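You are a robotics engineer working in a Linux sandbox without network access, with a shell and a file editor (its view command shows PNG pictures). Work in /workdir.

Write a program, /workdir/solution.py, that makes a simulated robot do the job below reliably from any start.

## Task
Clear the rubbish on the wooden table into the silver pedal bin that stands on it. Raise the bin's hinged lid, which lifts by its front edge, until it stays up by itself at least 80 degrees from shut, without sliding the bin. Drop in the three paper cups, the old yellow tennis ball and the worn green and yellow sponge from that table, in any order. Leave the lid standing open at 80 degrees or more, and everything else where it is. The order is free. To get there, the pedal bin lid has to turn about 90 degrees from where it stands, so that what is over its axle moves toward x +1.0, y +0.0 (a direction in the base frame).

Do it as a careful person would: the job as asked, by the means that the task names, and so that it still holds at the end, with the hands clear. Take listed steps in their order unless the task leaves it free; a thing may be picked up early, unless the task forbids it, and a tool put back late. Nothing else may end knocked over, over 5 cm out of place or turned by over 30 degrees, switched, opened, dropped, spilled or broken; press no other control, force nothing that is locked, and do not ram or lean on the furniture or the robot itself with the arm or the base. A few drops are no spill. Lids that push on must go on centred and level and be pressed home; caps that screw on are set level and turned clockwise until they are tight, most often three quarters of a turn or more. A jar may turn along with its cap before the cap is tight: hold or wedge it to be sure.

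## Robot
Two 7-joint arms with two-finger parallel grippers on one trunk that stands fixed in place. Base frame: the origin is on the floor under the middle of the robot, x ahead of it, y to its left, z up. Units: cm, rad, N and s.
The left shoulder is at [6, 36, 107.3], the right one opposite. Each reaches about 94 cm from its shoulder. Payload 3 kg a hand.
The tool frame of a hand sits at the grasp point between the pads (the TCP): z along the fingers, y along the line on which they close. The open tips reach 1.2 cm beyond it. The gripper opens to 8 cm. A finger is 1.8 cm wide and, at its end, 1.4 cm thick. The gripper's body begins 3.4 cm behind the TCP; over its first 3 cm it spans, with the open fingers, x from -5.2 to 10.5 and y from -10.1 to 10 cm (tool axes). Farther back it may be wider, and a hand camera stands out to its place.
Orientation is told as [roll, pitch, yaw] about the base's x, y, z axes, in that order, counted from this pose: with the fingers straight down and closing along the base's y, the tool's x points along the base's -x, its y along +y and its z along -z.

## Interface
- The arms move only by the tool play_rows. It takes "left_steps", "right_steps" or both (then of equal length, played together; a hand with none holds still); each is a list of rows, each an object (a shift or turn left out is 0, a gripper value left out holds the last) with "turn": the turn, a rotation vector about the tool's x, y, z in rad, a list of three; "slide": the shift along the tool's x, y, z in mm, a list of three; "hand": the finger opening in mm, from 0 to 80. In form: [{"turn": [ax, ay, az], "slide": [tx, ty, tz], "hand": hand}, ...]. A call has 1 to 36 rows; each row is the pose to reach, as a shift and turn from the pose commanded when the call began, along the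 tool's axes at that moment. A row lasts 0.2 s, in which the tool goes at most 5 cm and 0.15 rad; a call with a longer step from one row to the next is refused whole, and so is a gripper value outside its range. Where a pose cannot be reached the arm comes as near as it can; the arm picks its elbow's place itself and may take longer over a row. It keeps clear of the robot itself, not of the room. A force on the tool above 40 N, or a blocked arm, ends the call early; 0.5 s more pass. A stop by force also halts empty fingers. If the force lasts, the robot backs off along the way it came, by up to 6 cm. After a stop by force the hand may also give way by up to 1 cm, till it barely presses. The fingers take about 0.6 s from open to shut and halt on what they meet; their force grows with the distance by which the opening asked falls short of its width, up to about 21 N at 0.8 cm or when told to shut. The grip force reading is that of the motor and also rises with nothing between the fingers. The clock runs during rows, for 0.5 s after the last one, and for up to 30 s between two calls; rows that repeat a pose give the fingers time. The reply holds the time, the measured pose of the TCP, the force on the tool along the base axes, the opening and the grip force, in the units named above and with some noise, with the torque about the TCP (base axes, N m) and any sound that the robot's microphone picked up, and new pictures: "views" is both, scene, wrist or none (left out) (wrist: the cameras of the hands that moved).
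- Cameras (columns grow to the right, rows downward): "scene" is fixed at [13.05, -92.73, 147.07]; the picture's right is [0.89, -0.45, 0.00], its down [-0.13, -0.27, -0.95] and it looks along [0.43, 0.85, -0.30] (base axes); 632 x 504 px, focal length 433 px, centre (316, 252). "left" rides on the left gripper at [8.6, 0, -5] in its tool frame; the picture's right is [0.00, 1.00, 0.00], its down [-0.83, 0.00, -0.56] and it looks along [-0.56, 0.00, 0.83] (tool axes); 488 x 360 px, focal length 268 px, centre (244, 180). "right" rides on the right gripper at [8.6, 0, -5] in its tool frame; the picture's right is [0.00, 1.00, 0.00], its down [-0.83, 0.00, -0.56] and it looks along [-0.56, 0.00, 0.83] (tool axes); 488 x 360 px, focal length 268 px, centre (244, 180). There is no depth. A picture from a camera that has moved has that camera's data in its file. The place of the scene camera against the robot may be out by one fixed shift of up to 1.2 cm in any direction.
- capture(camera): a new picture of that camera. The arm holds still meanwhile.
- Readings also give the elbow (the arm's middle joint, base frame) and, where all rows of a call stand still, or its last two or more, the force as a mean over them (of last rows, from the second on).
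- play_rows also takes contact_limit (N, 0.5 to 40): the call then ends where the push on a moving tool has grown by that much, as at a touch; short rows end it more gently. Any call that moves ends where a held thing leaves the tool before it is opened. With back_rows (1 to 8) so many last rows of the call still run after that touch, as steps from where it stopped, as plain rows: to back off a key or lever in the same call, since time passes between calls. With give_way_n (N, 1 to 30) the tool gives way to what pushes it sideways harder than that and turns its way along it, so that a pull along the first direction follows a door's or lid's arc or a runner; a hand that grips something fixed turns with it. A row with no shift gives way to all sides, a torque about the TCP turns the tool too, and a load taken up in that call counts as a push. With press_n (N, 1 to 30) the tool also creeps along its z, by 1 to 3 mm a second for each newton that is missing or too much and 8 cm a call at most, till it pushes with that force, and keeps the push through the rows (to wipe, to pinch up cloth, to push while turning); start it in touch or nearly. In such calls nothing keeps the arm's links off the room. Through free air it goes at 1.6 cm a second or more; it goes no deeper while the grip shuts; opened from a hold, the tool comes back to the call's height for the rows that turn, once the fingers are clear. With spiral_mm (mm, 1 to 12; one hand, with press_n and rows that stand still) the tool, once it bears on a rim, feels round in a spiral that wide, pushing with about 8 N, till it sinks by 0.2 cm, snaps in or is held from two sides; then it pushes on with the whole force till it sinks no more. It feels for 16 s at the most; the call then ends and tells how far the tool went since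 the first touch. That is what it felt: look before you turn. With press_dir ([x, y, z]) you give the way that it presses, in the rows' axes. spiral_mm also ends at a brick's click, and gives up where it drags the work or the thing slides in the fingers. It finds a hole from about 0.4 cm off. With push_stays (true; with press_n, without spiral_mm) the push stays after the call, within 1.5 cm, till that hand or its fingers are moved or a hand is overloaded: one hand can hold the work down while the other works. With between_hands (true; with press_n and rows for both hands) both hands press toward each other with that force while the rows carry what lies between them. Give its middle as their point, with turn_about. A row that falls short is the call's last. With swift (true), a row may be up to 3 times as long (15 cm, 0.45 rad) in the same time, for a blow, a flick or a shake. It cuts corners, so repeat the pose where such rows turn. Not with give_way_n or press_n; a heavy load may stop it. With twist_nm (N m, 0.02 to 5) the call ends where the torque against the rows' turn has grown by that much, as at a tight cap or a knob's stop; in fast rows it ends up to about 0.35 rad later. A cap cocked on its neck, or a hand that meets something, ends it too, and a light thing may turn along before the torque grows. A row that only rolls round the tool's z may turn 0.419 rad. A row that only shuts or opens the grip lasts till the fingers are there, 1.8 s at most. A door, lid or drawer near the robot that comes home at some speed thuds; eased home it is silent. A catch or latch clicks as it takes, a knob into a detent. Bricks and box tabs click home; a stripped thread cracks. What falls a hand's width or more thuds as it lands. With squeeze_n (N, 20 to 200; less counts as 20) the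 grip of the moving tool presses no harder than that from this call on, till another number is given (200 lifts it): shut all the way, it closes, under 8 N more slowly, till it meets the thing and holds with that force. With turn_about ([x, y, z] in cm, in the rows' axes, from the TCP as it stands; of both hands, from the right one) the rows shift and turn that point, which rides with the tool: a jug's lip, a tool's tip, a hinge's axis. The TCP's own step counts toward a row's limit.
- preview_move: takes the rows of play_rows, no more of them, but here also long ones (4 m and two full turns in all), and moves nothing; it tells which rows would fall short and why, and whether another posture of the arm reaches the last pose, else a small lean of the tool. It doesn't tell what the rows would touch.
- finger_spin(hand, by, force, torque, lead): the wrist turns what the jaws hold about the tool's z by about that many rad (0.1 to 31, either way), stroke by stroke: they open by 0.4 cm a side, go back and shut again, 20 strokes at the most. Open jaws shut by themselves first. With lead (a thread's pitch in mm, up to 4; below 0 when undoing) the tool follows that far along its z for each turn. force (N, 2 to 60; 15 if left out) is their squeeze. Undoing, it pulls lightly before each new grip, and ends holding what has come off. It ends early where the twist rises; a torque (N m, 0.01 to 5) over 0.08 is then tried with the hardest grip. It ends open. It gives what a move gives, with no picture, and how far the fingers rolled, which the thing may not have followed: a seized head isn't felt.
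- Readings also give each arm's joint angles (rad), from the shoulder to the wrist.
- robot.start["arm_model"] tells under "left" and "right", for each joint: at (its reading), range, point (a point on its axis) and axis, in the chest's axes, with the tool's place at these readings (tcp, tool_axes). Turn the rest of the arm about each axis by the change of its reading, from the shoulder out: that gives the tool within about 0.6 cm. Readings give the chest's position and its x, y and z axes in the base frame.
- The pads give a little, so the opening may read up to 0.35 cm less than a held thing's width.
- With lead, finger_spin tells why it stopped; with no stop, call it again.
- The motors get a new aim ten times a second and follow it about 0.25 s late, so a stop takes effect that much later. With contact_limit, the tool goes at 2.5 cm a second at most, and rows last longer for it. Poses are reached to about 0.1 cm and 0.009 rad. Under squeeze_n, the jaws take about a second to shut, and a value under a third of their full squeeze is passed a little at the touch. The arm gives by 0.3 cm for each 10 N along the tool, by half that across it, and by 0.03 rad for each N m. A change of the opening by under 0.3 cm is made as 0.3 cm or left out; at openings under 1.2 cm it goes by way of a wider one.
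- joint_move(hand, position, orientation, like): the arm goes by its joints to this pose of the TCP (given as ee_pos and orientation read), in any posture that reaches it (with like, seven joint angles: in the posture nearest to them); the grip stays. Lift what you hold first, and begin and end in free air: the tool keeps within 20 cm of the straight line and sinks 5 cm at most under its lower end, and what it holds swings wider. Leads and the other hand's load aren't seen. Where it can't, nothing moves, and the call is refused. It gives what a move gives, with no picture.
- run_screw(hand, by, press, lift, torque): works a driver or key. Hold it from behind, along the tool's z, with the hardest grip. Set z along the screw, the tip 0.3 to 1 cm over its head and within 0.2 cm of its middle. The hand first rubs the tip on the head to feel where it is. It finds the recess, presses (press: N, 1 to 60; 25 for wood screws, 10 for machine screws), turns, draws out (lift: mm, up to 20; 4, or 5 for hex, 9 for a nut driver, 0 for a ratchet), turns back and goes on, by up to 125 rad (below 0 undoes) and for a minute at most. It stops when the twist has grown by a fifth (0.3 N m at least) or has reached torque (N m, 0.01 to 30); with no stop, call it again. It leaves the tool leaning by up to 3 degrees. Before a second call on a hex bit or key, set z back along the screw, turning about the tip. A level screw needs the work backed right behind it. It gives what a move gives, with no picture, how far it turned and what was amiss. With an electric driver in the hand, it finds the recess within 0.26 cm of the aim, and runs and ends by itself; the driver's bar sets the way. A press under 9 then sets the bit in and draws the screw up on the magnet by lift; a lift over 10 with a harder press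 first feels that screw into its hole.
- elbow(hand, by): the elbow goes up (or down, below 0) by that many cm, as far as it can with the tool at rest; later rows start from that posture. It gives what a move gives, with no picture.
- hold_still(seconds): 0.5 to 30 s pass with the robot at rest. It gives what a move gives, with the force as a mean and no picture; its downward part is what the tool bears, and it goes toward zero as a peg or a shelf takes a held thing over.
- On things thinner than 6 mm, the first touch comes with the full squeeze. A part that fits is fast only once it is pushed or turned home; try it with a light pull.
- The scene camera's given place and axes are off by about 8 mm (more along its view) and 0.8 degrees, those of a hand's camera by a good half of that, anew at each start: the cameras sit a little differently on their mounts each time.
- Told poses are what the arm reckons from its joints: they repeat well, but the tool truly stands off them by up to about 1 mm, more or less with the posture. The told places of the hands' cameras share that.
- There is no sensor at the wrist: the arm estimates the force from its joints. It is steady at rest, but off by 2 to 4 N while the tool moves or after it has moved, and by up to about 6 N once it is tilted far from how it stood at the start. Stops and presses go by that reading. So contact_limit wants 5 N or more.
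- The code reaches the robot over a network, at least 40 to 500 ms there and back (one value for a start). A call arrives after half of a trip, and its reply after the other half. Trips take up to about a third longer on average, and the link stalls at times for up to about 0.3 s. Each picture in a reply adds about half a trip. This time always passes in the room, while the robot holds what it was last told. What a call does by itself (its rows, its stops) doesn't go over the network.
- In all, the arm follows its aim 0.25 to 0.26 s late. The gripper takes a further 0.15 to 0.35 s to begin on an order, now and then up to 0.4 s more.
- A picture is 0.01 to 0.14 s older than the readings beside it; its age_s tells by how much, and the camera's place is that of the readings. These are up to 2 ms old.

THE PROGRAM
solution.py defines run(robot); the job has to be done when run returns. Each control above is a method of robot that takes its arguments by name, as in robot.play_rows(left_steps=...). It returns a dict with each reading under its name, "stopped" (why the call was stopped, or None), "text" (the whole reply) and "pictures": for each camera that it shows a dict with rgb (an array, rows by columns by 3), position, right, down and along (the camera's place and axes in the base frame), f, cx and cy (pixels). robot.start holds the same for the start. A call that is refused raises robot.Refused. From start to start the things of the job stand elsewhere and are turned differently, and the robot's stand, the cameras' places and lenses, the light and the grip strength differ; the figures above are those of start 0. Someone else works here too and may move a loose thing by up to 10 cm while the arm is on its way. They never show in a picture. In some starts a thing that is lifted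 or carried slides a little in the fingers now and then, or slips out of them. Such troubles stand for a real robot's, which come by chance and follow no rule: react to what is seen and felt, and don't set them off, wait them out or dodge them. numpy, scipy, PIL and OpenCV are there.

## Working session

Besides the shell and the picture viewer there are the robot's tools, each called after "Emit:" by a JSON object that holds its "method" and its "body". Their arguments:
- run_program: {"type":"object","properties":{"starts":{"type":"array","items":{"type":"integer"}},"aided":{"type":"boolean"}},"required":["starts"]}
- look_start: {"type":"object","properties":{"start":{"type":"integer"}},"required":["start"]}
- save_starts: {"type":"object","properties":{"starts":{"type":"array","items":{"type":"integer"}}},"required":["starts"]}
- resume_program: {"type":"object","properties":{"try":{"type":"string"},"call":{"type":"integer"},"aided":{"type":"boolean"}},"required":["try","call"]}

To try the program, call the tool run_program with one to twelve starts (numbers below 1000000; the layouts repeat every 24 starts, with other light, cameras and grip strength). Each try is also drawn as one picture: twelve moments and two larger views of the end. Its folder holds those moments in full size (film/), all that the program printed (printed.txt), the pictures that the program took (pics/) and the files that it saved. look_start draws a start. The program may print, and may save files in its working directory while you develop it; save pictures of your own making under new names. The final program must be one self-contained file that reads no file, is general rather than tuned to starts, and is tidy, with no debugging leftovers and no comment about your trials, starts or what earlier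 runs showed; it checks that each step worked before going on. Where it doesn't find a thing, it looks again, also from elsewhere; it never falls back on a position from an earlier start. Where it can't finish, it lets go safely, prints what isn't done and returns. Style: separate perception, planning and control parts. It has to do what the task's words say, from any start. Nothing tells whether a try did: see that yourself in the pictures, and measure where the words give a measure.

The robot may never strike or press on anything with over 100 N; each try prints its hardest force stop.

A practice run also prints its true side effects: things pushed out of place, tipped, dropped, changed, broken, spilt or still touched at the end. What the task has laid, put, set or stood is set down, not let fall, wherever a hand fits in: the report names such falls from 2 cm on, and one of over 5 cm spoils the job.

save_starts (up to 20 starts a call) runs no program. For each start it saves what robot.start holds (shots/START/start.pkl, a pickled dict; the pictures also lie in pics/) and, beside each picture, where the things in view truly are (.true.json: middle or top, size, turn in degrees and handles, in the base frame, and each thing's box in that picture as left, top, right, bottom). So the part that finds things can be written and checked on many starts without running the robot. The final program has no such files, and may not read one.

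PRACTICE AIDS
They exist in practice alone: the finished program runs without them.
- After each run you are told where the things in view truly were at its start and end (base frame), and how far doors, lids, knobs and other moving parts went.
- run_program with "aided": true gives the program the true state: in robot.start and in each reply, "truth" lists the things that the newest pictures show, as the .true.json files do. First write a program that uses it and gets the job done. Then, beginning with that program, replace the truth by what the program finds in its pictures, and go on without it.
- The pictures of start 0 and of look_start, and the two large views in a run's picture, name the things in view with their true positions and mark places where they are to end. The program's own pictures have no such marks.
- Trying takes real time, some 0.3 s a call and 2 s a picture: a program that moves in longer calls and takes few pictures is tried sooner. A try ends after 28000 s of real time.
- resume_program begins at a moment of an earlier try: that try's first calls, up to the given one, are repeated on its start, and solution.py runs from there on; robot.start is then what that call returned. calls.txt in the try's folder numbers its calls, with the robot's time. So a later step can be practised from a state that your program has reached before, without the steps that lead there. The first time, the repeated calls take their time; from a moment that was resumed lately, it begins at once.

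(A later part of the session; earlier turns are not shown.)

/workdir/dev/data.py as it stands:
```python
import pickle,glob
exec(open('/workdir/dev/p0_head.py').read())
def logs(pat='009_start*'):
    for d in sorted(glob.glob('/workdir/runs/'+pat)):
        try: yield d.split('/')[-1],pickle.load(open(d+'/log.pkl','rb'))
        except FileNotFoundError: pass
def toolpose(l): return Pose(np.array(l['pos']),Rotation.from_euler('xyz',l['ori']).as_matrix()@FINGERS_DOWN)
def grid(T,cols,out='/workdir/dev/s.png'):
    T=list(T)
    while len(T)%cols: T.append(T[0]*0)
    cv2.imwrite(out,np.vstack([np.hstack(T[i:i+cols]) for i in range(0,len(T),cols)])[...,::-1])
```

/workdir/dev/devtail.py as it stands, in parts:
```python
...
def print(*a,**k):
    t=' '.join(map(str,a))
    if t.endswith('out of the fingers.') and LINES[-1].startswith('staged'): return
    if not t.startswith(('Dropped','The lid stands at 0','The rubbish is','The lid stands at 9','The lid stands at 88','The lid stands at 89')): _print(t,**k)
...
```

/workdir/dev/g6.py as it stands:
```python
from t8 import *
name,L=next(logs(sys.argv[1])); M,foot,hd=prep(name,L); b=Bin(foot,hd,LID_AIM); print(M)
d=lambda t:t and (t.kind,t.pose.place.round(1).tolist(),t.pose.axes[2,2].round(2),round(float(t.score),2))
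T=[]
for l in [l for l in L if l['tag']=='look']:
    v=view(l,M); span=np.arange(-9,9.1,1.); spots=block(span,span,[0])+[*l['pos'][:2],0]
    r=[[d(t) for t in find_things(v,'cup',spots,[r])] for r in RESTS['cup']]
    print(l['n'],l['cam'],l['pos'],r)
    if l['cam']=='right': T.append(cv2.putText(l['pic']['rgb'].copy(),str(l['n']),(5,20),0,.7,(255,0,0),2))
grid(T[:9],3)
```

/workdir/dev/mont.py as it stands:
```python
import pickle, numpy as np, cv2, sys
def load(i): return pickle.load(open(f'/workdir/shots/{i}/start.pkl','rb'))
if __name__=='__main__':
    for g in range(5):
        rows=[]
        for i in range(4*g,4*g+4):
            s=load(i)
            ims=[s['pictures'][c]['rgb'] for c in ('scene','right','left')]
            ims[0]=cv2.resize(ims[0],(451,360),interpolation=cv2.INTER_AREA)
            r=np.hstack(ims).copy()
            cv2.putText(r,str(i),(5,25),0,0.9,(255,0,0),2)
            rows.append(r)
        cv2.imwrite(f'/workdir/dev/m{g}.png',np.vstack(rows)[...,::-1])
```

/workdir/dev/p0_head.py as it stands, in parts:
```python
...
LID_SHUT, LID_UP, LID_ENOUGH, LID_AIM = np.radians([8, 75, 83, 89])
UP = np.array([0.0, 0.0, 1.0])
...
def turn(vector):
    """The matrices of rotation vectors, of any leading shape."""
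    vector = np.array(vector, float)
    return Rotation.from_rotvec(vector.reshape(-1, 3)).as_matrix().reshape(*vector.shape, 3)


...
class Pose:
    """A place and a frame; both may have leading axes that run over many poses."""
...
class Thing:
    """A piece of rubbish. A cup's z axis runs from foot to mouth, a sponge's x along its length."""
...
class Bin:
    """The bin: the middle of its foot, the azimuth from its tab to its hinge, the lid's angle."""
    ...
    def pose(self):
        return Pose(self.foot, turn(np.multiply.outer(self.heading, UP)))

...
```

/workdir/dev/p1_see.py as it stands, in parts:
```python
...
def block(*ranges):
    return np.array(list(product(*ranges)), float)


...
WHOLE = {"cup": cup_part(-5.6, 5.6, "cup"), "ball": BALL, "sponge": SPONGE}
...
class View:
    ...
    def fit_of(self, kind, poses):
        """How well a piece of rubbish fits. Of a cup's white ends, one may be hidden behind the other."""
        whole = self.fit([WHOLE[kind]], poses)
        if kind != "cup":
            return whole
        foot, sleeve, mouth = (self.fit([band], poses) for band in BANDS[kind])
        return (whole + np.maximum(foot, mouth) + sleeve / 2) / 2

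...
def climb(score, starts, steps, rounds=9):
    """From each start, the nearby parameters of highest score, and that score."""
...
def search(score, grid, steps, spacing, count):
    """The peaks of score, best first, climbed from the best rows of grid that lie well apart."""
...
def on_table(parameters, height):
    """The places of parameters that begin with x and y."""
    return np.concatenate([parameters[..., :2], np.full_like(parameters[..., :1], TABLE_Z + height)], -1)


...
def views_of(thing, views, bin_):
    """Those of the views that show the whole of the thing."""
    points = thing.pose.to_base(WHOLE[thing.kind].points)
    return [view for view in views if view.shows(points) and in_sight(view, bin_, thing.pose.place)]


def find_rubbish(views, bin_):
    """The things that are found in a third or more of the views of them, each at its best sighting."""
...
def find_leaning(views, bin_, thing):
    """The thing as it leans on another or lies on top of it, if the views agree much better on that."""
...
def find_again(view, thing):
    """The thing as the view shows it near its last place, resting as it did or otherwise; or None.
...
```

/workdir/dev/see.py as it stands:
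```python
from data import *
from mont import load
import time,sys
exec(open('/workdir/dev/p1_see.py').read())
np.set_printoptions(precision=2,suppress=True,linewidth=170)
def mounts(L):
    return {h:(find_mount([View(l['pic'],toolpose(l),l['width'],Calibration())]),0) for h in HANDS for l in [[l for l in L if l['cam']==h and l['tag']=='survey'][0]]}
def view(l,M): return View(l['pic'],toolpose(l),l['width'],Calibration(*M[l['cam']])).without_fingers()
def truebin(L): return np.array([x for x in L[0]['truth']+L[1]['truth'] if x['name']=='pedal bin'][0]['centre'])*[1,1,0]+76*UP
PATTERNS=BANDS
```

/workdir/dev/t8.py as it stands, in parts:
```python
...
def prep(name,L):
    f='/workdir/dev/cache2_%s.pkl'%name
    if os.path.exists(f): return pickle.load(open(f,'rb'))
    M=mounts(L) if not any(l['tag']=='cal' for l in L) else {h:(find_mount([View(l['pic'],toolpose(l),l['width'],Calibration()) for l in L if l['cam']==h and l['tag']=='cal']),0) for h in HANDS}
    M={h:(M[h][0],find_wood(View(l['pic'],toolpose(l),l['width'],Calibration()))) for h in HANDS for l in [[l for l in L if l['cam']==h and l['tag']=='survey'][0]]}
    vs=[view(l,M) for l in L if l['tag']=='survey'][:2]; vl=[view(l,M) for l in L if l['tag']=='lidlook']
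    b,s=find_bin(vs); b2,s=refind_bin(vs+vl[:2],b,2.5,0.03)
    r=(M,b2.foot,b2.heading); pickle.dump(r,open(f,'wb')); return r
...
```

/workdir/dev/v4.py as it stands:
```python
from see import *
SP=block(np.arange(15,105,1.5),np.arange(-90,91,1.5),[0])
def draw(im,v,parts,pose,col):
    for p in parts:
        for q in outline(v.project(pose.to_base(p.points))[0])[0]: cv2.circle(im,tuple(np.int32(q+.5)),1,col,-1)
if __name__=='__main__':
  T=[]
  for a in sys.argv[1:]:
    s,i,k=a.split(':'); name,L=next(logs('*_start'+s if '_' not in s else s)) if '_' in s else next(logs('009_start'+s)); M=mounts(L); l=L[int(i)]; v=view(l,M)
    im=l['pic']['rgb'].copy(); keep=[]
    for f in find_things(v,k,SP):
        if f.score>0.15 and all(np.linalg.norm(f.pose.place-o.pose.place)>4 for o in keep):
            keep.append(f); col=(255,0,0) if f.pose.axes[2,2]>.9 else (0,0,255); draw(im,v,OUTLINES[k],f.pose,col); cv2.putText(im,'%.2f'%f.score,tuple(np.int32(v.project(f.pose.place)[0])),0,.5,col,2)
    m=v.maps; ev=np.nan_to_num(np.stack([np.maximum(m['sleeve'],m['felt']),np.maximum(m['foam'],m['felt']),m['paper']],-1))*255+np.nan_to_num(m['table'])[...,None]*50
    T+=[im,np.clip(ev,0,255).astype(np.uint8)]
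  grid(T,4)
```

```bash
cd /workdir/runs/055_start836; ls . film; cat printed.txt; cat lines.txt; sed -n 75,175p rd.txt; cat /workdir/dev/t5.py | head -40
```

```text
.:
calls.txt
film
film.png
lines.txt
log.pkl
pics
printed.txt
q.pkl
rd.txt
solution.py

film:
00_0s.png
01_26s.png
02_67s.png
03_100s.png
04_130s.png
05_168s.png
06_234s.png
07_319s.png
08_428s.png
09_548s.png
10_695s.png
11_915s.png
   cup [ 64.5 -53.4] up1.0 s0.79/0.47 d0.8 right c6.5 n91 tilt11 o4.5
   [95 play_rows] stopped in row 9 (right hand): the held thing left the tool; the commanded pose is now the  ['cup [ 64.5 -53.4] up1.0 s0.79/0.47 d0.8 right c6.5 n91 tilt11 o4.5']
Setback: the cup slipped out of the fingers.
Setback: the cup is not where it was seen before.
Setback: the cup is not where it was seen before.
Setback: the cup is not where it was seen before.
Setback: the cup is not where it was seen before.
Setback: the cup is not where it was seen before.
Setback: the cup is not where it was seen before.
Setback: the cup is not where it was seen before.
Not done: a cup is still on the table.
FIND [ 59.7 -25. ] 0.7 s0.35 n4
bin [ 59.8 -25. ] [ 60.1 -25.2] -1.6 right
POST dq0.06 gap16.2/16.7 sh0.79 sw-0.5
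sponge [36.1  9.5] up1.0 s0.87/0.98 d0.6 right c1.1 n47 tilt0 o8.0
POST dq0.09 gap12.7/12.5 sh1.14 sw0.7
cup [ 45.3 -44.9] up1.0 s0.79/0.79 d0.4 right c1.0 n69 tilt5 o4.5
POST dq0.12 gap4.8/3.8 sh0.77 sw-0.5
cup [ 64.5 -53.4] up1.0 s0.79/0.47 d0.8 right c6.5 n91 tilt11 o4.5
POST dq0.08 gap5.0/4.7 sh0.99 sw-0.0
cup [69.4  3.7] up1.0 s0.78/0.82 d0.3 right c0.5 n148 tilt5 o4.5
POST dq0.19 gap4.4/5.2 sh0.63 sw0.5
ball [85.9 -3.3] up1.0 s0.63/0.86 d1.3 left c3.1 n169 tilt41 o8.0
75 play_rows t179.6  L [ 31.   35.9 142.4] w8.00 f0.3 R [ 60.7 -22.4 114.6] w0.42 f37.6 
76 play_rows t181.1 45.0 L [ 31.   35.9 142.3] w8.00 f0.0 R [ 60.7 -22.4 114.6] w4.46 f0.1 thud
77 play_rows t182.5  L [ 31.   35.9 142.3] w8.00 f0.1 R [ 60.6 -22.4 126.2] w4.46 f0.0 
78 play_rows t184.0 0.0 L [ 31.   35.9 142.3] w8.00 f0.1 R [ 60.7 -22.4 126.2] w0.00 f29.8 
79 play_rows t187.2  L [ 31.   35.9 142.4] w8.00 f0.2 R [ 47.5 -49.2 124.5] w0.00 f29.5 
80 play_rows t191.5 80.0 L [ 31.   35.9 142.4] w8.00 f0.1 R [ 31.  -36.  142.3] w8.00 f0.1 
81 joint_move t193.3  L [ 31.   35.9 142.3] w8.00 f0.0 R [ 31.  -36.  142.4] w8.00 f0.1 
82 capture t193.3  L [ 31.   35.9 142.3] w8.00 f0.0 R [ 31.  -36.  142.4] w8.00 f0.1 
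83 capture t193.3  L [ 31.   35.9 142.3] w8.00 f0.0 R [ 31.  -36.  142.4] w8.00 f0.1 
84 joint_move t201.2  L [ 30.9  35.9 142.4] w8.00 f0.0 R [ 31.  -36.  142.3] w8.00 f0.1 
85 play_rows t205.6 45.0 L [ 31.   35.9 142.3] w8.00 f0.1 R [ 60.8 -54.4 124.5] w4.48 f0.1 
86 play_rows t207.3  L [ 31.   35.9 142.3] w8.00 f0.1 R [ 60.1 -52.7 107.1] w4.48 f0.1 
87 play_rows t211.6  L [ 30.9  35.9 142.3] w8.00 f0.0 R [ 59.6 -51.9  97.9] w4.48 f0.1 
88 capture t211.6  L [ 30.9  35.9 142.3] w8.00 f0.0 R [ 59.6 -51.9  97.9] w4.48 f0.1 
89 play_rows t215.7  L [ 31.   35.9 142.3] w8.00 f0.0 R [ 59.8 -52.4  91.4] w4.48 f0.2 
90 capture t215.7  L [ 31.   35.9 142.3] w8.00 f0.0 R [ 59.8 -52.4  91.4] w4.48 f0.2 
91 play_rows t219.8  L [ 31.   35.9 142.3] w8.00 f0.0 R [ 60.4 -53.6  85.1] w4.48 f0.1 
92 play_rows t221.4 0.0 L [ 30.9  35.9 142.3] w8.00 f0.0 R [ 60.5 -53.6  85.4] w0.29 f37.2 
93 play_rows t222.3  L [ 31.   36.  142.3] w8.00 f0.0 R [ 59.4 -51.8  85.6] w0.32 f36.9 
94 play_rows t224.3  L [ 31.   35.9 142.3] w8.00 f0.0 R [ 59.3 -51.8  98.1] w0.27 f38.1 
95 play_rows t226.9  L [ 31.   35.9 142.3] w8.00 f0.1 R [ 60.7 -54.2 124.6] w0.00 f27.1 thud
96 play_rows t227.8  L [ 31.   35.9 142.3] w8.00 f0.0 R [ 60.7 -54.3 124.6] w0.00 f27.2 
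97 play_rows t228.8  L [ 31.   35.9 142.3] w8.00 f0.0 R [ 60.7 -54.3 124.6] w0.00 f27.0 
98 play_rows t229.5  L [ 30.9  35.9 142.3] w8.00 f0.1 R [ 60.8 -54.2 124.5] w0.00 f27.2 
99 play_rows t233.9 80.0 L [ 31.   35.9 142.3] w8.00 f0.1 R [ 30.9 -36.1 142.2] w8.00 f0.1 
100 joint_move t235.2  L [ 31.   35.9 142.3] w8.00 f0.0 R [ 31.  -36.  142.3] w8.00 f0.0 
101 capture t235.2  L [ 31.   35.9 142.3] w8.00 f0.0 R [ 31.  -36.  142.3] w8.00 f0.0 
102 capture t235.2  L [ 31.   35.9 142.3] w8.00 f0.0 R [ 31.  -36.  142.3] w8.00 f0.0 
103 play_rows t237.2  L [ 39.   28.  138.3] w8.00 f0.0 R [ 31.  -36.  142.3] w8.00 f0.0 
104 capture t237.2  L [ 39.   28.  138.3] w8.00 f0.0 R [ 31.  -36.  142.3] w8.00 f0.0 
105 play_rows t240.3  L [ 36.1  41.  142.4] w8.00 f0.0 R [ 31.  -36.  142.3] w8.00 f0.1 
106 capture t240.3  L [ 36.1  41.  142.4] w8.00 f0.0 R [ 31.  -36.  142.3] w8.00 f0.1 
107 play_rows t244.4  L [ 51.   51.1 137.3] w8.00 f0.1 R [ 31.  -36.  142.3] w8.00 f0.0 
108 capture t244.4  L [ 51.   51.1 137.3] w8.00 f0.1 R [ 31.  -36.  142.3] w8.00 f0.0 
109 play_rows t247.0 80.0 L [ 30.9  36.  142.2] w8.00 f0.1 R [ 31.  -36.  142.3] w8.00 f0.1 
110 play_rows t248.8  L [ 31.   36.1 142.2] w8.00 f0.1 R [ 39.  -28.1 138.3] w8.00 f0.1 
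111 capture t248.8  L [ 31.   36.1 142.2] w8.00 f0.1 R [ 39.  -28.1 138.3] w8.00 f0.1 
112 play_rows t251.9  L [ 31.   36.  142.2] w8.00 f0.2 R [ 36.1 -41.  142.4] w8.00 f0.0 
113 capture t251.9  L [ 31.   36.  142.2] w8.00 f0.2 R [ 36.1 -41.  142.4] w8.00 f0.0 
114 play_rows t256.0  L [ 31.   36.  142.2] w8.00 f0.1 R [ 50.9 -51.  137.3] w8.00 f0.1 
115 capture t256.0  L [ 31.   36.  142.2] w8.00 f0.1 R [ 50.9 -51.  137.3] w8.00 f0.1 
116 play_rows t258.7 80.0 L [ 31.   36.  142.2] w8.00 f0.2 R [ 31.1 -36.  142.2] w8.00 f0.1 
117 joint_move t285.4  L [ 31.   36.  142.2] w8.00 f0.1 R [ 31.  -36.  142.3] w8.00 f0.1 
118 play_rows t290.1 80.0 L [ 31.   36.  142.2] w8.00 f0.1 R [ 61.7 -52.4 124.5] w8.00 f0.0 
119 play_rows t292.1  L [ 31.   36.  142.2] w8.00 f0.1 R [ 60.8 -52.2 104. ] w8.00 f0.1 
120 play_rows t297.1  L [ 31.   36.  142.2] w8.00 f0.1 R [ 60.3 -52.1  92.9] w8.00 f0.0 
121 capture t297.1  L [ 31.   36.  142.2] w8.00 f0.1 R [ 60.3 -52.1  92.9] w8.00 f0.0 
122 play_rows t300.7  L [ 31.   36.  142.2] w8.00 f0.0 R [ 61.6 -52.3 124.6] w8.00 f0.0 
123 play_rows t305.4 80.0 L [ 31.   36.  142.2] w8.00 f0.0 R [ 31.  -35.9 142.2] w8.00 f0.1 
124 joint_move t306.9  L [ 31.   36.  142.2] w8.00 f0.0 R [ 31.  -36.  142.3] w8.00 f0.1 
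125 capture t306.9  L [ 31.   36.  142.2] w8.00 f0.0 R [ 31.  -36.  142.3] w8.00 f0.1 
126 capture t306.9  L [ 31.   36.  142.2] w8.00 f0.0 R [ 31.  -36.  142.3] w8.00 f0.1 
127 play_rows t308.9  L [ 39.1  27.9 138.4] w8.00 f0.1 R [ 31.1 -36.  142.3] w8.00 f0.0 
128 capture t308.9  L [ 39.1  27.9 138.4] w8.00 f0.1 R [ 31.1 -36.  142.3] w8.00 f0.0 
129 play_rows t312.0  L [ 35.8  41.  142.3] w8.00 f0.0 R [ 31.  -36.  142.3] w8.00 f0.1 
130 capture t312.0  L [ 35.8  41.  142.3] w8.00 f0.0 R [ 31.  -36.  142.3] w8.00 f0.1 
131 play_rows t316.1  L [ 51.1  51.  137.3] w8.00 f0.2 R [ 31.  -36.  142.3] w8.00 f0.0 
132 capture t316.1  L [ 51.1  51.  137.3] w8.00 f0.2 R [ 31.  -36.  142.3] w8.00 f0.0 
133 play_rows t318.7 80.0 L [ 31.   35.9 142.2] w8.00 f0.0 R [ 31.  -36.  142.3] w8.00 f0.1 
134 joint_move t319.7  L [ 31.   36.  142.3] w8.00 f0.1 R [ 31.  -36.  142.3] w8.00 f0.1 
135 play_rows t321.5  L [ 31.   36.  142.3] w8.00 f0.1 R [ 39.  -27.9 138.3] w8.00 f0.1 
136 capture t321.5  L [ 31.   36.  142.3] w8.00 f0.1 R [ 39.  -27.9 138.3] w8.00 f0.1 
137 play_rows t324.6  L [ 31.   36.  142.3] w8.00 f0.1 R [ 35.9 -41.  142.3] w8.00 f0.1 
138 capture t324.6  L [ 31.   36.  142.3] w8.00 f0.1 R [ 35.9 -41.  142.3] w8.00 f0.1 
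139 play_rows t328.6  L [ 31.   36.  142.3] w8.00 f0.0 R [ 51.  -51.  137.4] w8.00 f0.1 
140 capture t328.6  L [ 31.   36.  142.3] w8.00 f0.0 R [ 51.  -51.  137.4] w8.00 f0.1 
141 play_rows t331.3 80.0 L [ 31.   36.  142.3] w8.00 f0.1 R [ 31.  -36.  142.2] w8.00 f0.0 
142 play_rows t361.5 45.0 L [ 31.   36.  142.3] w8.00 f0.1 R [ 53.6   1.  124.4] w4.48 f0.1 
143 play_rows t363.5  L [ 31.   36.  142.3] w8.00 f0.0 R [ 61.9   1.7 107.3] w4.48 f0.1 
144 play_rows t368.1  L [ 31.   36.  142.3] w8.00 f0.0 R [66.4  2.  98. ] w4.48 f0.1 
145 capture t368.1  L [ 31.   36.  142.3] w8.00 f0.0 R [66.4  2.  98. ] w4.48 f0.1 
146 play_rows t372.6  L [ 31.   36.  142.3] w8.00 f0.1 R [66.3  1.9 91.6] w4.48 f0.1 
147 capture t372.6  L [ 31.   36.  142.3] w8.00 f0.1 R [66.3  1.9 91.6] w4.48 f0.1 
148 play_rows t377.4  L [ 31.   36.  142.3] w8.00 f0.1 R [65.8  1.5 85.1] w4.48 f0.0 
149 play_rows t378.9 0.0 L [ 31.   36.  142.3] w8.00 f0.1 R [66.   1.6 85.8] w0.40 f37.9 
150 play_rows t380.9  L [ 31.   36.  142.3] w8.00 f0.0 R [65.8  1.6 97.4] w0.34 f38.2 
151 play_rows t383.4  L [ 31.   36.  142.3] w8.00 f0.0 R [ 53.6   1.2 124.6] w0.34 f37.7 
152 play_rows t386.3  L [ 31.   36.  142.3] w8.00 f0.2 R [ 46.2 -30.  125. ] w0.34 f37.3 
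153 play_rows t388.3  L [ 31.   36.  142.3] w8.00 f0.2 R [ 55.  -28.  113.9] w0.34 f37.7 
154 play_rows t389.0  L [ 31.   36.  142.3] w8.00 f0.0 R [ 55.  -28.2 113.9] w0.34 f37.7 
155 play_rows t390.4 45.0 L [ 31.   36.  142.3] w8.00 f0.0 R [ 55.  -28.2 113.9] w4.46 f0.0 thud
156 play_rows t391.7  L [ 31.   36.  142.3] w8.00 f0.1 R [ 55.  -28.1 124.9] w4.46 f0.1 
157 play_rows t393.3 0.0 L [ 31.   36.  142.3] w8.00 f0.0 R [ 55.  -28.1 124.9] w0.00 f27.0 
158 play_rows t396.8  L [ 31.   36.  142.3] w8.00 f0.1 R [ 53.4   1.  124.6] w0.00 f26.5 
159 play_rows t402.4 80.0 L [ 31.   36.  142.3] w8.00 f0.0 R [ 31.2 -36.2 142.3] w8.00 f0.0 
160 capture t402.4  L [ 31.   36.  142.3] w8.00 f0.0 R [ 31.2 -36.2 142.3] w8.00 f0.0 
161 capture t402.4  L [ 31.   36.  142.3] w8.00 f0.0 R [ 31.2 -36.2 142.3] w8.00 f0.0 
162 joint_move t411.6  L [ 31.   36.  142.3] w8.00 f0.0 R [ 31.2 -36.1 142.3] w8.00 f0.1 
163 play_rows t419.3 80.0 L [ 58.   10.3 124.4] w8.00 f0.0 R [ 31.2 -36.1 142.3] w8.00 f0.0 
164 play_rows t421.7  L [ 69.7   3.  101.7] w8.00 f0.1 R [ 31.2 -36.2 142.3] w8.00 f0.1 
165 play_rows t428.0  L [76.1 -1.  89.4] w8.00 f0.0 R [ 31.2 -36.1 142.3] w8.00 f0.1 
166 capture t428.0  L [76.1 -1.  89.4] w8.00 f0.0 R [ 31.2 -36.1 142.3] w8.00 f0.1 
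167 play_rows t431.8  L [81.6 -2.5 84.5] w8.00 f0.1 R [ 31.2 -36.1 142.3] w8.00 f0.1 
168 capture t431.8  L [81.6 -2.5 84.5] w8.00 f0.1 R [ 31.2 -36.1 142.3] w8.00 f0.1 
169 play_rows t435.1  L [85.7 -3.2 79.5] w8.00 f0.0 R [ 31.2 -36.1 142.3] w8.00 f0.1 
170 play_rows t437.6 0.0 L [85.7 -3.2 79.6] w4.33 f36.3 R [ 31.2 -36.1 142.3] w8.00 f0.1 
171 play_rows t438.3  L [83.7 -3.3 80. ] w4.31 f36.3 R [ 31.2 -36.1 142.3] w8.00 f0.0 
172 play_rows t440.3  L [83.6 -3.3 92.6] w4.31 f35.7 R [ 31.2 -36.1 142.3] w8.00 f0.0 
173 play_rows t443.8  L [ 58.   10.3 124.5] w4.29 f35.5 R [ 31.2 -36.2 142.3] w8.00 f0.1 
174 play_rows t446.5  L [ 52.3 -18.3 118.6] w4.29 f35.2 R [ 31.2 -36.2 142.3] w8.00 f0.1 
175 play_rows t448.2  L [ 58.3 -25.1 113.8] w4.29 f35.6 R [ 31.2 -36.1 142.3] w8.00 f0.1 
from see import *
from v4 import draw
import re
def truth_bin(name):
    import json
    lay=int(name.split('start')[1])%24
    for f in glob.glob('/workdir/shots/%d/pics/*.true.json'%lay):
        for t in json.load(open(f)) if isinstance(json.load(open(f)),list) else json.load(open(f)).get('things',[]):
            if t['name']=='pedal bin': return np.array([*t['centre'][:2],76.])
if __name__=='__main__':
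  T=[]
  for name,L in logs(sys.argv[1]):
    M={h:(find_mount([View(l['pic'],toolpose(l),l['width']) for l in L if l['cam']==h and l['tag']=='cal']),0) for h in HANDS}
    tb=truth_bin(name)
    vs=[view(l,M) for l in L if l['tag']=='survey'][:2]
    b,s=find_bin(vs); print(name,'err',b.foot-tb,np.degrees(b.heading).round(1),s.round(2))
    LL=[l for l in L if l['tag']=='lidlook']
    for i in range(0,len(LL),2):
        v2=[view(l,M) for l in LL[i:i+2]]
        A=np.arange(0,100,0.5); g=np.array([[*b.foot[:2],b.heading,a] for a in np.radians(A)])
        f=bin_fit(v2,g,[],LID_PARTS); f1=bin_fit(v2,g,[],LID_PARTS[:1]); f2=bin_fit(v2,g,[],LID_PARTS[1:])
        far=np.abs(A-A[f.argmax()])>8
        mouth=b.pose.to_base(ring(BIN_RADIUS - 2, BIN_HEIGHT))
        print('   best %.1f %.2f second %.1f %.2f | at0 %.2f | tab %.1f %.2f edge %.1f %.2f'%(A[f.argmax()],f.max(),A[far][f[far].argmax()],f[far].max(),f[0],A[f1.argmax()],f1.max(),A[f2.argmax()],f2.max()),'mouth',[np.nanmedian(v.maps['dark'][v.covered_by(mouth)]).round(1) for v in v2])
        if i==0:
            for l,v in zip(LL[:2],v2):
                im=l['pic']['rgb'].copy(); draw(im,v,LID_PARTS,b.lid(np.radians(A[f.argmax()])),(255,0,0)); draw(im,v,BIN_PARTS,b.pose,(0,255,0)); T.append(im)
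    for l in [l for l in L if l['tag']=='overtab'][:1]:
        v=view(l,M); b2,s2=refind_bin([v],b,2.5); print('   over err',b2.foot-tb,s2.round(2))
        im=l['pic']['rgb'].copy(); draw(im,v,LID_PARTS[:1],b2.lid(),(255,0,0)); draw(im,v,BIN_PARTS,b2.pose,(0,255,0)); T.append(im)
  grid(T[:12],3)
```

```bash
cd /workdir/dev; python3 g6.py 055_start836
```

```text
{'left': (array([-0.01, -0.31,  0.21]), array([ 0.15, -0.3 ,  4.61], dtype=float32)), 'right': (array([-0.38,  0.29,  0.45]), array([ 0.16, -0.27,  4.77], dtype=float32))}
44 right [35.59, 9.91, 90.9] [[], [], []]
46 right [36.05, 9.56, 84.38] [[], [], []]
66 right [48.45, -45.33, 98.15] [[('cup', [45.3, -44.9, 81.6], np.float64(1.0), 0.75)], [], []]
68 right [48.99, -44.83, 91.52] [[('cup', [45.2, -44.9, 81.6], np.float64(1.0), 0.8)], [], []]
88 right [59.62, -51.91, 97.94] [[('cup', [64.4, -53.4, 81.6], np.float64(1.0), 0.63)], [], []]
90 right [59.78, -52.37, 91.44] [[('cup', [65.1, -53.9, 81.6], np.float64(1.0), 0.46)], [], []]
121 right [60.29, -52.11, 92.89] [[], [], [('cup', [61.1, -59.2, 79.7], np.float64(0.13), 0.51)]]
145 right [66.45, 2.04, 98.02] [[('cup', [69.4, 3.7, 81.6], np.float64(1.0), 0.85)], [], []]
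147 right [66.29, 1.88, 91.58] [[('cup', [69.4, 3.7, 81.6], np.float64(1.0), 0.82)], [], []]
166 left [76.11, -1.01, 89.4] [[], [], []]
168 left [81.65, -2.46, 84.51] [[], [], []]
189 right [59.17, -51.92, 91.55] [[], [], [('cup', [61.3, -59.5, 79.7], np.float64(0.13), 0.4)]]
191 right [61.12, -53.99, 85.41] [[], [], [('cup', [60.8, -60.1, 79.7], np.float64(0.13), 0.33)]]
215 right [60.62, -52.27, 92.92] [[], [], [('cup', [61.1, -59.2, 79.7], np.float64(0.13), 0.5)]]
239 right [57.85, -51.54, 92.21] [[], [], [('cup', [61.8, -59.6, 79.7], np.float64(0.13), 0.41)]]
263 right [60.99, -51.45, 92.77] [[], [], [('cup', [61.2, -59.4, 79.7], np.float64(0.13), 0.5)]]
287 right [60.51, -51.55, 92.79] [[], [], [('cup', [61.2, -59.7, 79.7], np.float64(0.13), 0.43)]]
311 right [58.74, -51.29, 92.04] [[], [], [('cup', [61.5, -59.5, 79.7], np.float64(0.13), 0.44)]]
```

View /workdir/dev/s.png

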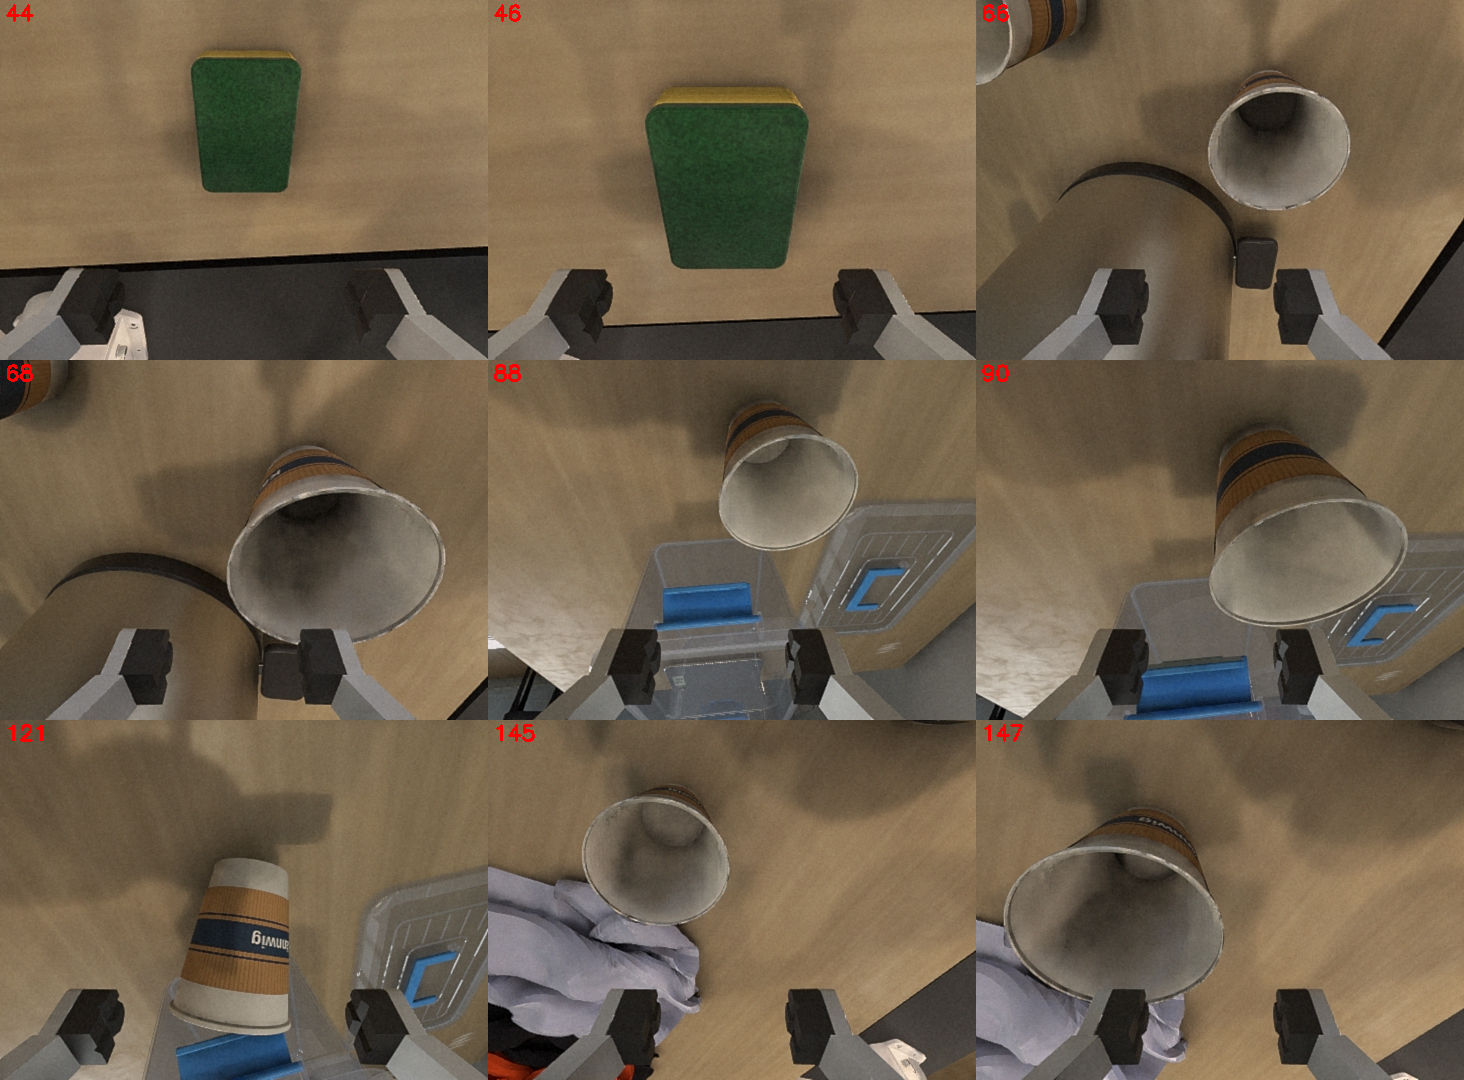

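```bash
cd /workdir/dev; cat > g7.py <<'E'
from t8 import *
name,L=next(logs(sys.argv[1])); ns=list(map(int,sys.argv[2:]))
T=[cv2.putText(l['pic']['rgb'].copy(),str(l['n']),(5,20),0,.7,(255,0,0),2) for l in L if l['n'] in ns]
grid(T,3)
E
cp s.png m0.png; python3 g7.py 055_start836 189 191 215 239 263 287 102 113 115; cp s.png m1.png; cp m0.png s.png
```

```text
(no output)
```

View /workdir/dev/m1.png

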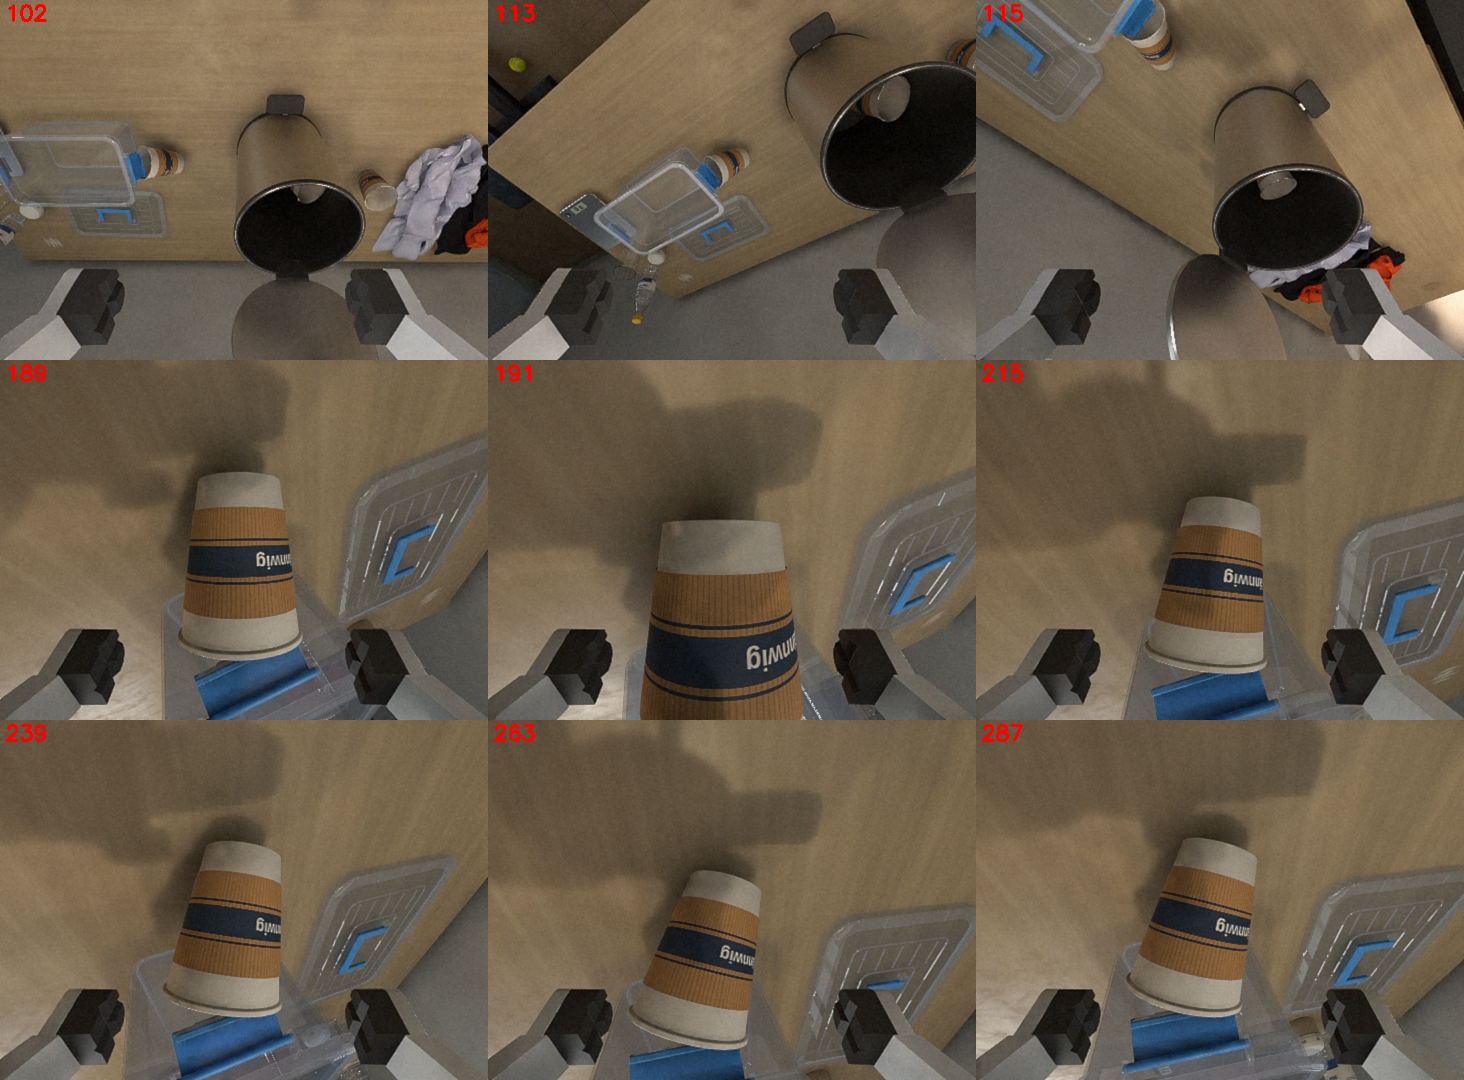

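```bash
cd /workdir/dev; cat see.py | head -40; cat > g8.py <<'E'
from t8 import *
import time
name,L=next(logs(sys.argv[1])); M,foot,hd=prep(name,L); b=Bin(foot,hd,LID_AIM)
d=lambda t:t and (t.kind,t.pose.place.round(1).tolist(),t.pose.axes[:,2].round(2).tolist(),round(float(t.score),2))
vs=[view(l,M) for l in L if 101<=l['n']<=115]
th=find_rubbish(vs,b)
for t in th:
    t2=find_leaning(vs,b,t); print(d(t),'->',d(t2),len(views_of(t,vs,b)))
c=min([t for t in th if t.kind=='cup'],key=lambda t:t.pose.place[1])
for l in [l for l in L if l['tag']=='look' and l['n'] in (121,189,191,215,239,263,287,311)]:
    v=view(l,M); s=find_again(v,c); t0=time.time()
    print(l['n'],d(s),d(s and find_leaning([v,v],b,s)),time.time()-t0)
E
python3 g8.py 055_start836
```

```text
from data import *
from mont import load
import time,sys
exec(open('/workdir/dev/p1_see.py').read())
np.set_printoptions(precision=2,suppress=True,linewidth=170)
def mounts(L):
    return {h:(find_mount([View(l['pic'],toolpose(l),l['width'],Calibration())]),0) for h in HANDS for l in [[l for l in L if l['cam']==h and l['tag']=='survey'][0]]}
def view(l,M): return View(l['pic'],toolpose(l),l['width'],Calibration(*M[l['cam']])).without_fingers()
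def truebin(L): return np.array([x for x in L[0]['truth']+L[1]['truth'] if x['name']=='pedal bin'][0]['centre'])*[1,1,0]+76*UP
PATTERNS=BANDS
('cup', [69.1, 3.5, 81.6], [0.0, 0.0, 1.0], 0.81) -> ('cup', [69.1, 3.5, 81.6], [0.0, 0.0, 1.0], 0.81) 4
('cup', [62.1, -55.7, 79.7], [-0.18, -0.98, 0.13], 0.43) -> ('cup', [62.1, -55.7, 79.7], [-0.18, -0.98, 0.13], 0.43) 4
('ball', [85.2, -3.1, 79.3], [0.0, 0.0, 1.0], 0.67) -> ('ball', [85.2, -3.1, 79.3], [0.0, 0.0, 1.0], 0.67) 3
121 ('cup', [61.1, -59.2, 79.7], [-0.41, -0.9, 0.13], 0.51) ('cup', [61.1, -59.2, 79.7], [-0.41, -0.9, 0.13], 0.51) 0.04748392105102539
189 ('cup', [61.3, -59.7, 79.7], [-0.38, -0.92, 0.13], 0.39) ('cup', [61.3, -59.7, 79.7], [-0.38, -0.92, 0.13], 0.39) 0.04841256141662598
numpy/_core/fromnumeric.py:3860: RuntimeWarning: Mean of empty slice.
  return _methods._mean(a, axis=axis, dtype=dtype,
numpy/_core/_methods.py:144: RuntimeWarning: invalid value encountered in scalar divide
  ret = ret.dtype.type(ret / rcount)
Traceback (most recent call last):
  File "/workdir/dev/g8.py", line 12, in <module>
    print(l['n'],d(s),d(s and find_leaning([v,v],b,s)),time.time()-t0)
                              ~~~~~~~~~~~~^^^^^^^^^^^
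  File "<string>", line 344, in find_leaning
  File "<string>", line 186, in climb
numpy.exceptions.AxisError: axis 1 is out of bounds for array of dimension 1
```

```bash
cd /workdir/dev; cat > g8.py <<'E'
from t8 import *
import time
name,L=next(logs(sys.argv[1])); M,foot,hd=prep(name,L); b=Bin(foot,hd,LID_AIM)
d=lambda t:t and (t.kind,t.pose.place.round(1).tolist(),t.pose.axes[:,2].round(2).tolist(),round(float(t.score),2))
def free(views,thing):
    kind=thing.kind
    def poses(parameters):
        axes = thing.pose.axes @ turn(parameters[..., 3:])
        height = np.abs(parameters[..., 2]) - (axes[..., 2, :] @ WHOLE[kind].points.T).min(-1)
        return Pose(on_table(parameters, 0.0) + height[..., None] * UP, axes)
    def score(parameters):
        return np.mean([view.fit_of(kind, poses(parameters)) for view in views], axis=0)
    start = np.array([[*thing.pose.place[:2], 0, 0, 0, 0]])
    resting = climb(score, start, [0.6, 0.6, 0, 0, 0, 0])[1][0]
    span = np.arange(-4, 5, 2)
    tilts = np.linspace(-np.pi, np.pi, 13) if kind == "cup" else [0]
    turns = {"cup": [0.15, 0.15, 0], "ball": [0, 0, 0], "sponge": [0.2, 0.2, 0.2]}[kind]
    grid = start + block(span, span, [0], tilts, tilts, [0])
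    peaks, scores = search(score, grid, [1, 1, 1.5, *turns], 1, 3)
    return Thing(kind, poses(peaks[0]), scores[0]),resting
vs=[view(l,M) for l in L if 101<=l['n']<=115]
th=find_rubbish(vs,b)
c=min([t for t in th if t.kind=='cup'],key=lambda t:t.pose.place[1])
sv=views_of(c,vs,b); t,r=free(sv,c); print('survey',d(c),d(t),r,[v.fit_of('cup',t.pose).round(2) for v in sv],[v.fit_of('cup',c.pose).round(2) for v in sv])
for l in [l for l in L if l['tag']=='look' and l['n'] in (121,189,191,215,239,263,287,311)]:
    v=view(l,M); s=find_again(v,c); t0=time.time()
    t,r=free([v],s); t1=time.time()-t0; t2,r2=free([v]+sv,s)
    print(l['n'],d(s),'\n   one',d(t),round(r,2),round(t1,1),[v.fit_of('cup',t.pose).round(2) for v in sv],'\n   all',d(t2),round(r2,2))
E
python3 g8.py 055_start836 | sed 's/np.float64//g'
```

```text
survey ('cup', [62.1, -55.7, 79.7], [-0.18, -0.98, 0.13], 0.43) ('cup', [61.0, -57.2, 82.1], [-0.19, -0.91, 0.36], 0.65) 0.5242565830125877 [(0.74), (0.72), (0.73), (0.41)] [(0.1), (0.09), (0.09), (0.61)]
121 ('cup', [61.1, -59.2, 79.7], [-0.41, -0.9, 0.13], 0.51) 
   one ('cup', [61.2, -58.1, 81.4], [-0.37, -0.84, 0.39], 0.87) 0.72 1.0 [(0.5), (0.58), (0.57), (0.33)] 
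   all ('cup', [61.3, -57.6, 82.0], [-0.26, -0.87, 0.42], 0.66) 0.52
189 ('cup', [61.3, -59.7, 79.7], [-0.38, -0.92, 0.13], 0.39) 
   one ('cup', [61.1, -58.1, 82.0], [-0.38, -0.72, 0.58], 0.94) 0.63 1.0 [(0.5), (0.55), (0.52), (0.45)] 
   all ('cup', [61.2, -57.7, 81.9], [-0.26, -0.86, 0.45], 0.66) 0.51
191 ('cup', [60.7, -59.6, 79.7], [-0.63, -0.76, 0.13], 0.35) 
   one ('cup', [61.3, -58.5, 81.7], [-0.38, -0.72, 0.58], 0.8) 0.54 0.9 [(0.52), (0.6), (0.54), (0.48)] 
   all ('cup', [61.5, -58.0, 81.4], [-0.29, -0.84, 0.47], 0.61) 0.43
215 ('cup', [61.1, -59.2, 79.7], [-0.43, -0.9, 0.13], 0.5) 
   one ('cup', [61.2, -58.0, 81.5], [-0.37, -0.84, 0.41], 0.87) 0.7 1.7 [(0.51), (0.58), (0.58), (0.35)] 
   all ('cup', [61.3, -57.5, 82.1], [-0.28, -0.87, 0.41], 0.66) 0.52
239 ('cup', [62.0, -59.7, 79.7], [-0.36, -0.92, 0.13], 0.41) 
   one ('cup', [60.6, -58.5, 83.0], [0.27, 0.34, -0.9], 0.8) 0.64 1.0 [(0.42), (0.45), (0.44), (0.36)] 
   all ('cup', [61.3, -57.6, 81.7], [-0.23, -0.89, 0.39], 0.65) 0.54
263 ('cup', [61.2, -59.4, 79.7], [-0.4, -0.91, 0.13], 0.5) 
   one ('cup', [61.2, -58.1, 81.8], [-0.36, -0.77, 0.52], 0.96) 0.71 1.8 [(0.55), (0.62), (0.57), (0.42)] 
   all ('cup', [61.2, -57.6, 82.0], [-0.27, -0.86, 0.42], 0.67) 0.53
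287 ('cup', [61.2, -59.6, 79.7], [-0.37, -0.92, 0.13], 0.43) 
   one ('cup', [61.1, -58.1, 81.9], [-0.36, -0.76, 0.54], 0.94) 0.66 1.8 [(0.54), (0.6), (0.55), (0.43)] 
   all ('cup', [61.2, -57.7, 82.0], [-0.27, -0.85, 0.46], 0.67) 0.52
311 ('cup', [61.5, -59.5, 79.7], [-0.31, -0.94, 0.13], 0.44) 
   one ('cup', [61.2, -58.2, 81.6], [-0.34, -0.79, 0.5], 0.85) 0.66 1.7 [(0.57), (0.63), (0.6), (0.38)] 
   all ('cup', [61.2, -57.8, 81.7], [-0.25, -0.86, 0.45], 0.66) 0.55
```

```bash
cd /workdir/dev; cat data.py | head -30; ls /workdir/runs | awk -F_ '{print $1}' | uniq -c | tr '\n' ' '; grep -l "up0\.\|up-" /workdir/runs/*/lines.txt | tr '\n' ' '
```

```text
import pickle,glob
exec(open('/workdir/dev/p0_head.py').read())
def logs(pat='009_start*'):
    for d in sorted(glob.glob('/workdir/runs/'+pat)):
        try: yield d.split('/')[-1],pickle.load(open(d+'/log.pkl','rb'))
        except FileNotFoundError: pass
def toolpose(l): return Pose(np.array(l['pos']),Rotation.from_euler('xyz',l['ori']).as_matrix()@FINGERS_DOWN)
def grid(T,cols,out='/workdir/dev/s.png'):
    T=list(T)
    while len(T)%cols: T.append(T[0]*0)
    cv2.imwrite(out,np.vstack([np.hstack(T[i:i+cols]) for i in range(0,len(T),cols)])[...,::-1])
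      1 002       1 003       1 004       1 005       1 006       2 007       1 008       8 009       1 010       6 011       1 012       1 013       1 014       8 015       6 016       1 017       1 018       1 019       8 020       4 021      12 022       2 023       1 024       1 025      12 026      12 027      12 028      10 029      12 030       1 031       1 032       1 033       1 034       8 035       4 036       8 037       1 038       8 039       1 040       1 041      12 042      12 043       2 045       1 046       1 047       8 048       1 049       8 050       6 051      12 052       3 053      12 054      12 055 /workdir/runs/016_start27/lines.txt /workdir/runs/017_start31/lines.txt /workdir/runs/018_start26/lines.txt /workdir/runs/019_start27/lines.txt /workdir/runs/020_start49/lines.txt /workdir/runs/020_start57/lines.txt /workdir/runs/020_start58/lines.txt /workdir/runs/020_start59/lines.txt /workdir/runs/022_start96/lines.txt /workdir/runs/027_start250/lines.txt /workdir/runs/028_start499/lines.txt /workdir/runs/030_start172/lines.txt /workdir/runs/030_start173/lines.txt /workdir/runs/030_start175/lines.txt /workdir/runs/030_start176/lines.txt /workdir/runs/030_start182/lines.txt /workdir/runs/030_start183/lines.txt /workdir/runs/030_start184/lines.txt /workdir/runs/030_start185/lines.txt /workdir/runs/030_start186/lines.txt /workdir/runs/030_start187/lines.txt /workdir/runs/035_start176/lines.txt /workdir/runs/035_start192/lines.txt /workdir/runs/035_start194/lines.txt /workdir/runs/035_start196/lines.txt /workdir/runs/035_start200/lines.txt /workdir/runs/035_start202/lines.txt /workdir/runs/035_start203/lines.txt /workdir/runs/035_start208/lines.txt /workdir/runs/036_start194/lines.txt /workdir/runs/036_start195/lines.txt /workdir/runs/036_start197/lines.txt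 /workdir/runs/036_start199/lines.txt /workdir/runs/037_start194/lines.txt /workdir/runs/037_start195/lines.txt /workdir/runs/037_start199/lines.txt /workdir/runs/037_start201/lines.txt /workdir/runs/037_start204/lines.txt /workdir/runs/037_start205/lines.txt /workdir/runs/037_start206/lines.txt /workdir/runs/037_start207/lines.txt /workdir/runs/038_start206/lines.txt /workdir/runs/039_start209/lines.txt /workdir/runs/039_start210/lines.txt /workdir/runs/039_start211/lines.txt /workdir/runs/039_start216/lines.txt /workdir/runs/039_start217/lines.txt /workdir/runs/039_start218/lines.txt /workdir/runs/039_start222/lines.txt /workdir/runs/039_start229/lines.txt /workdir/runs/048_start22/lines.txt /workdir/runs/054_start814/lines.txt /workdir/runs/055_start863/lines.txt 
```

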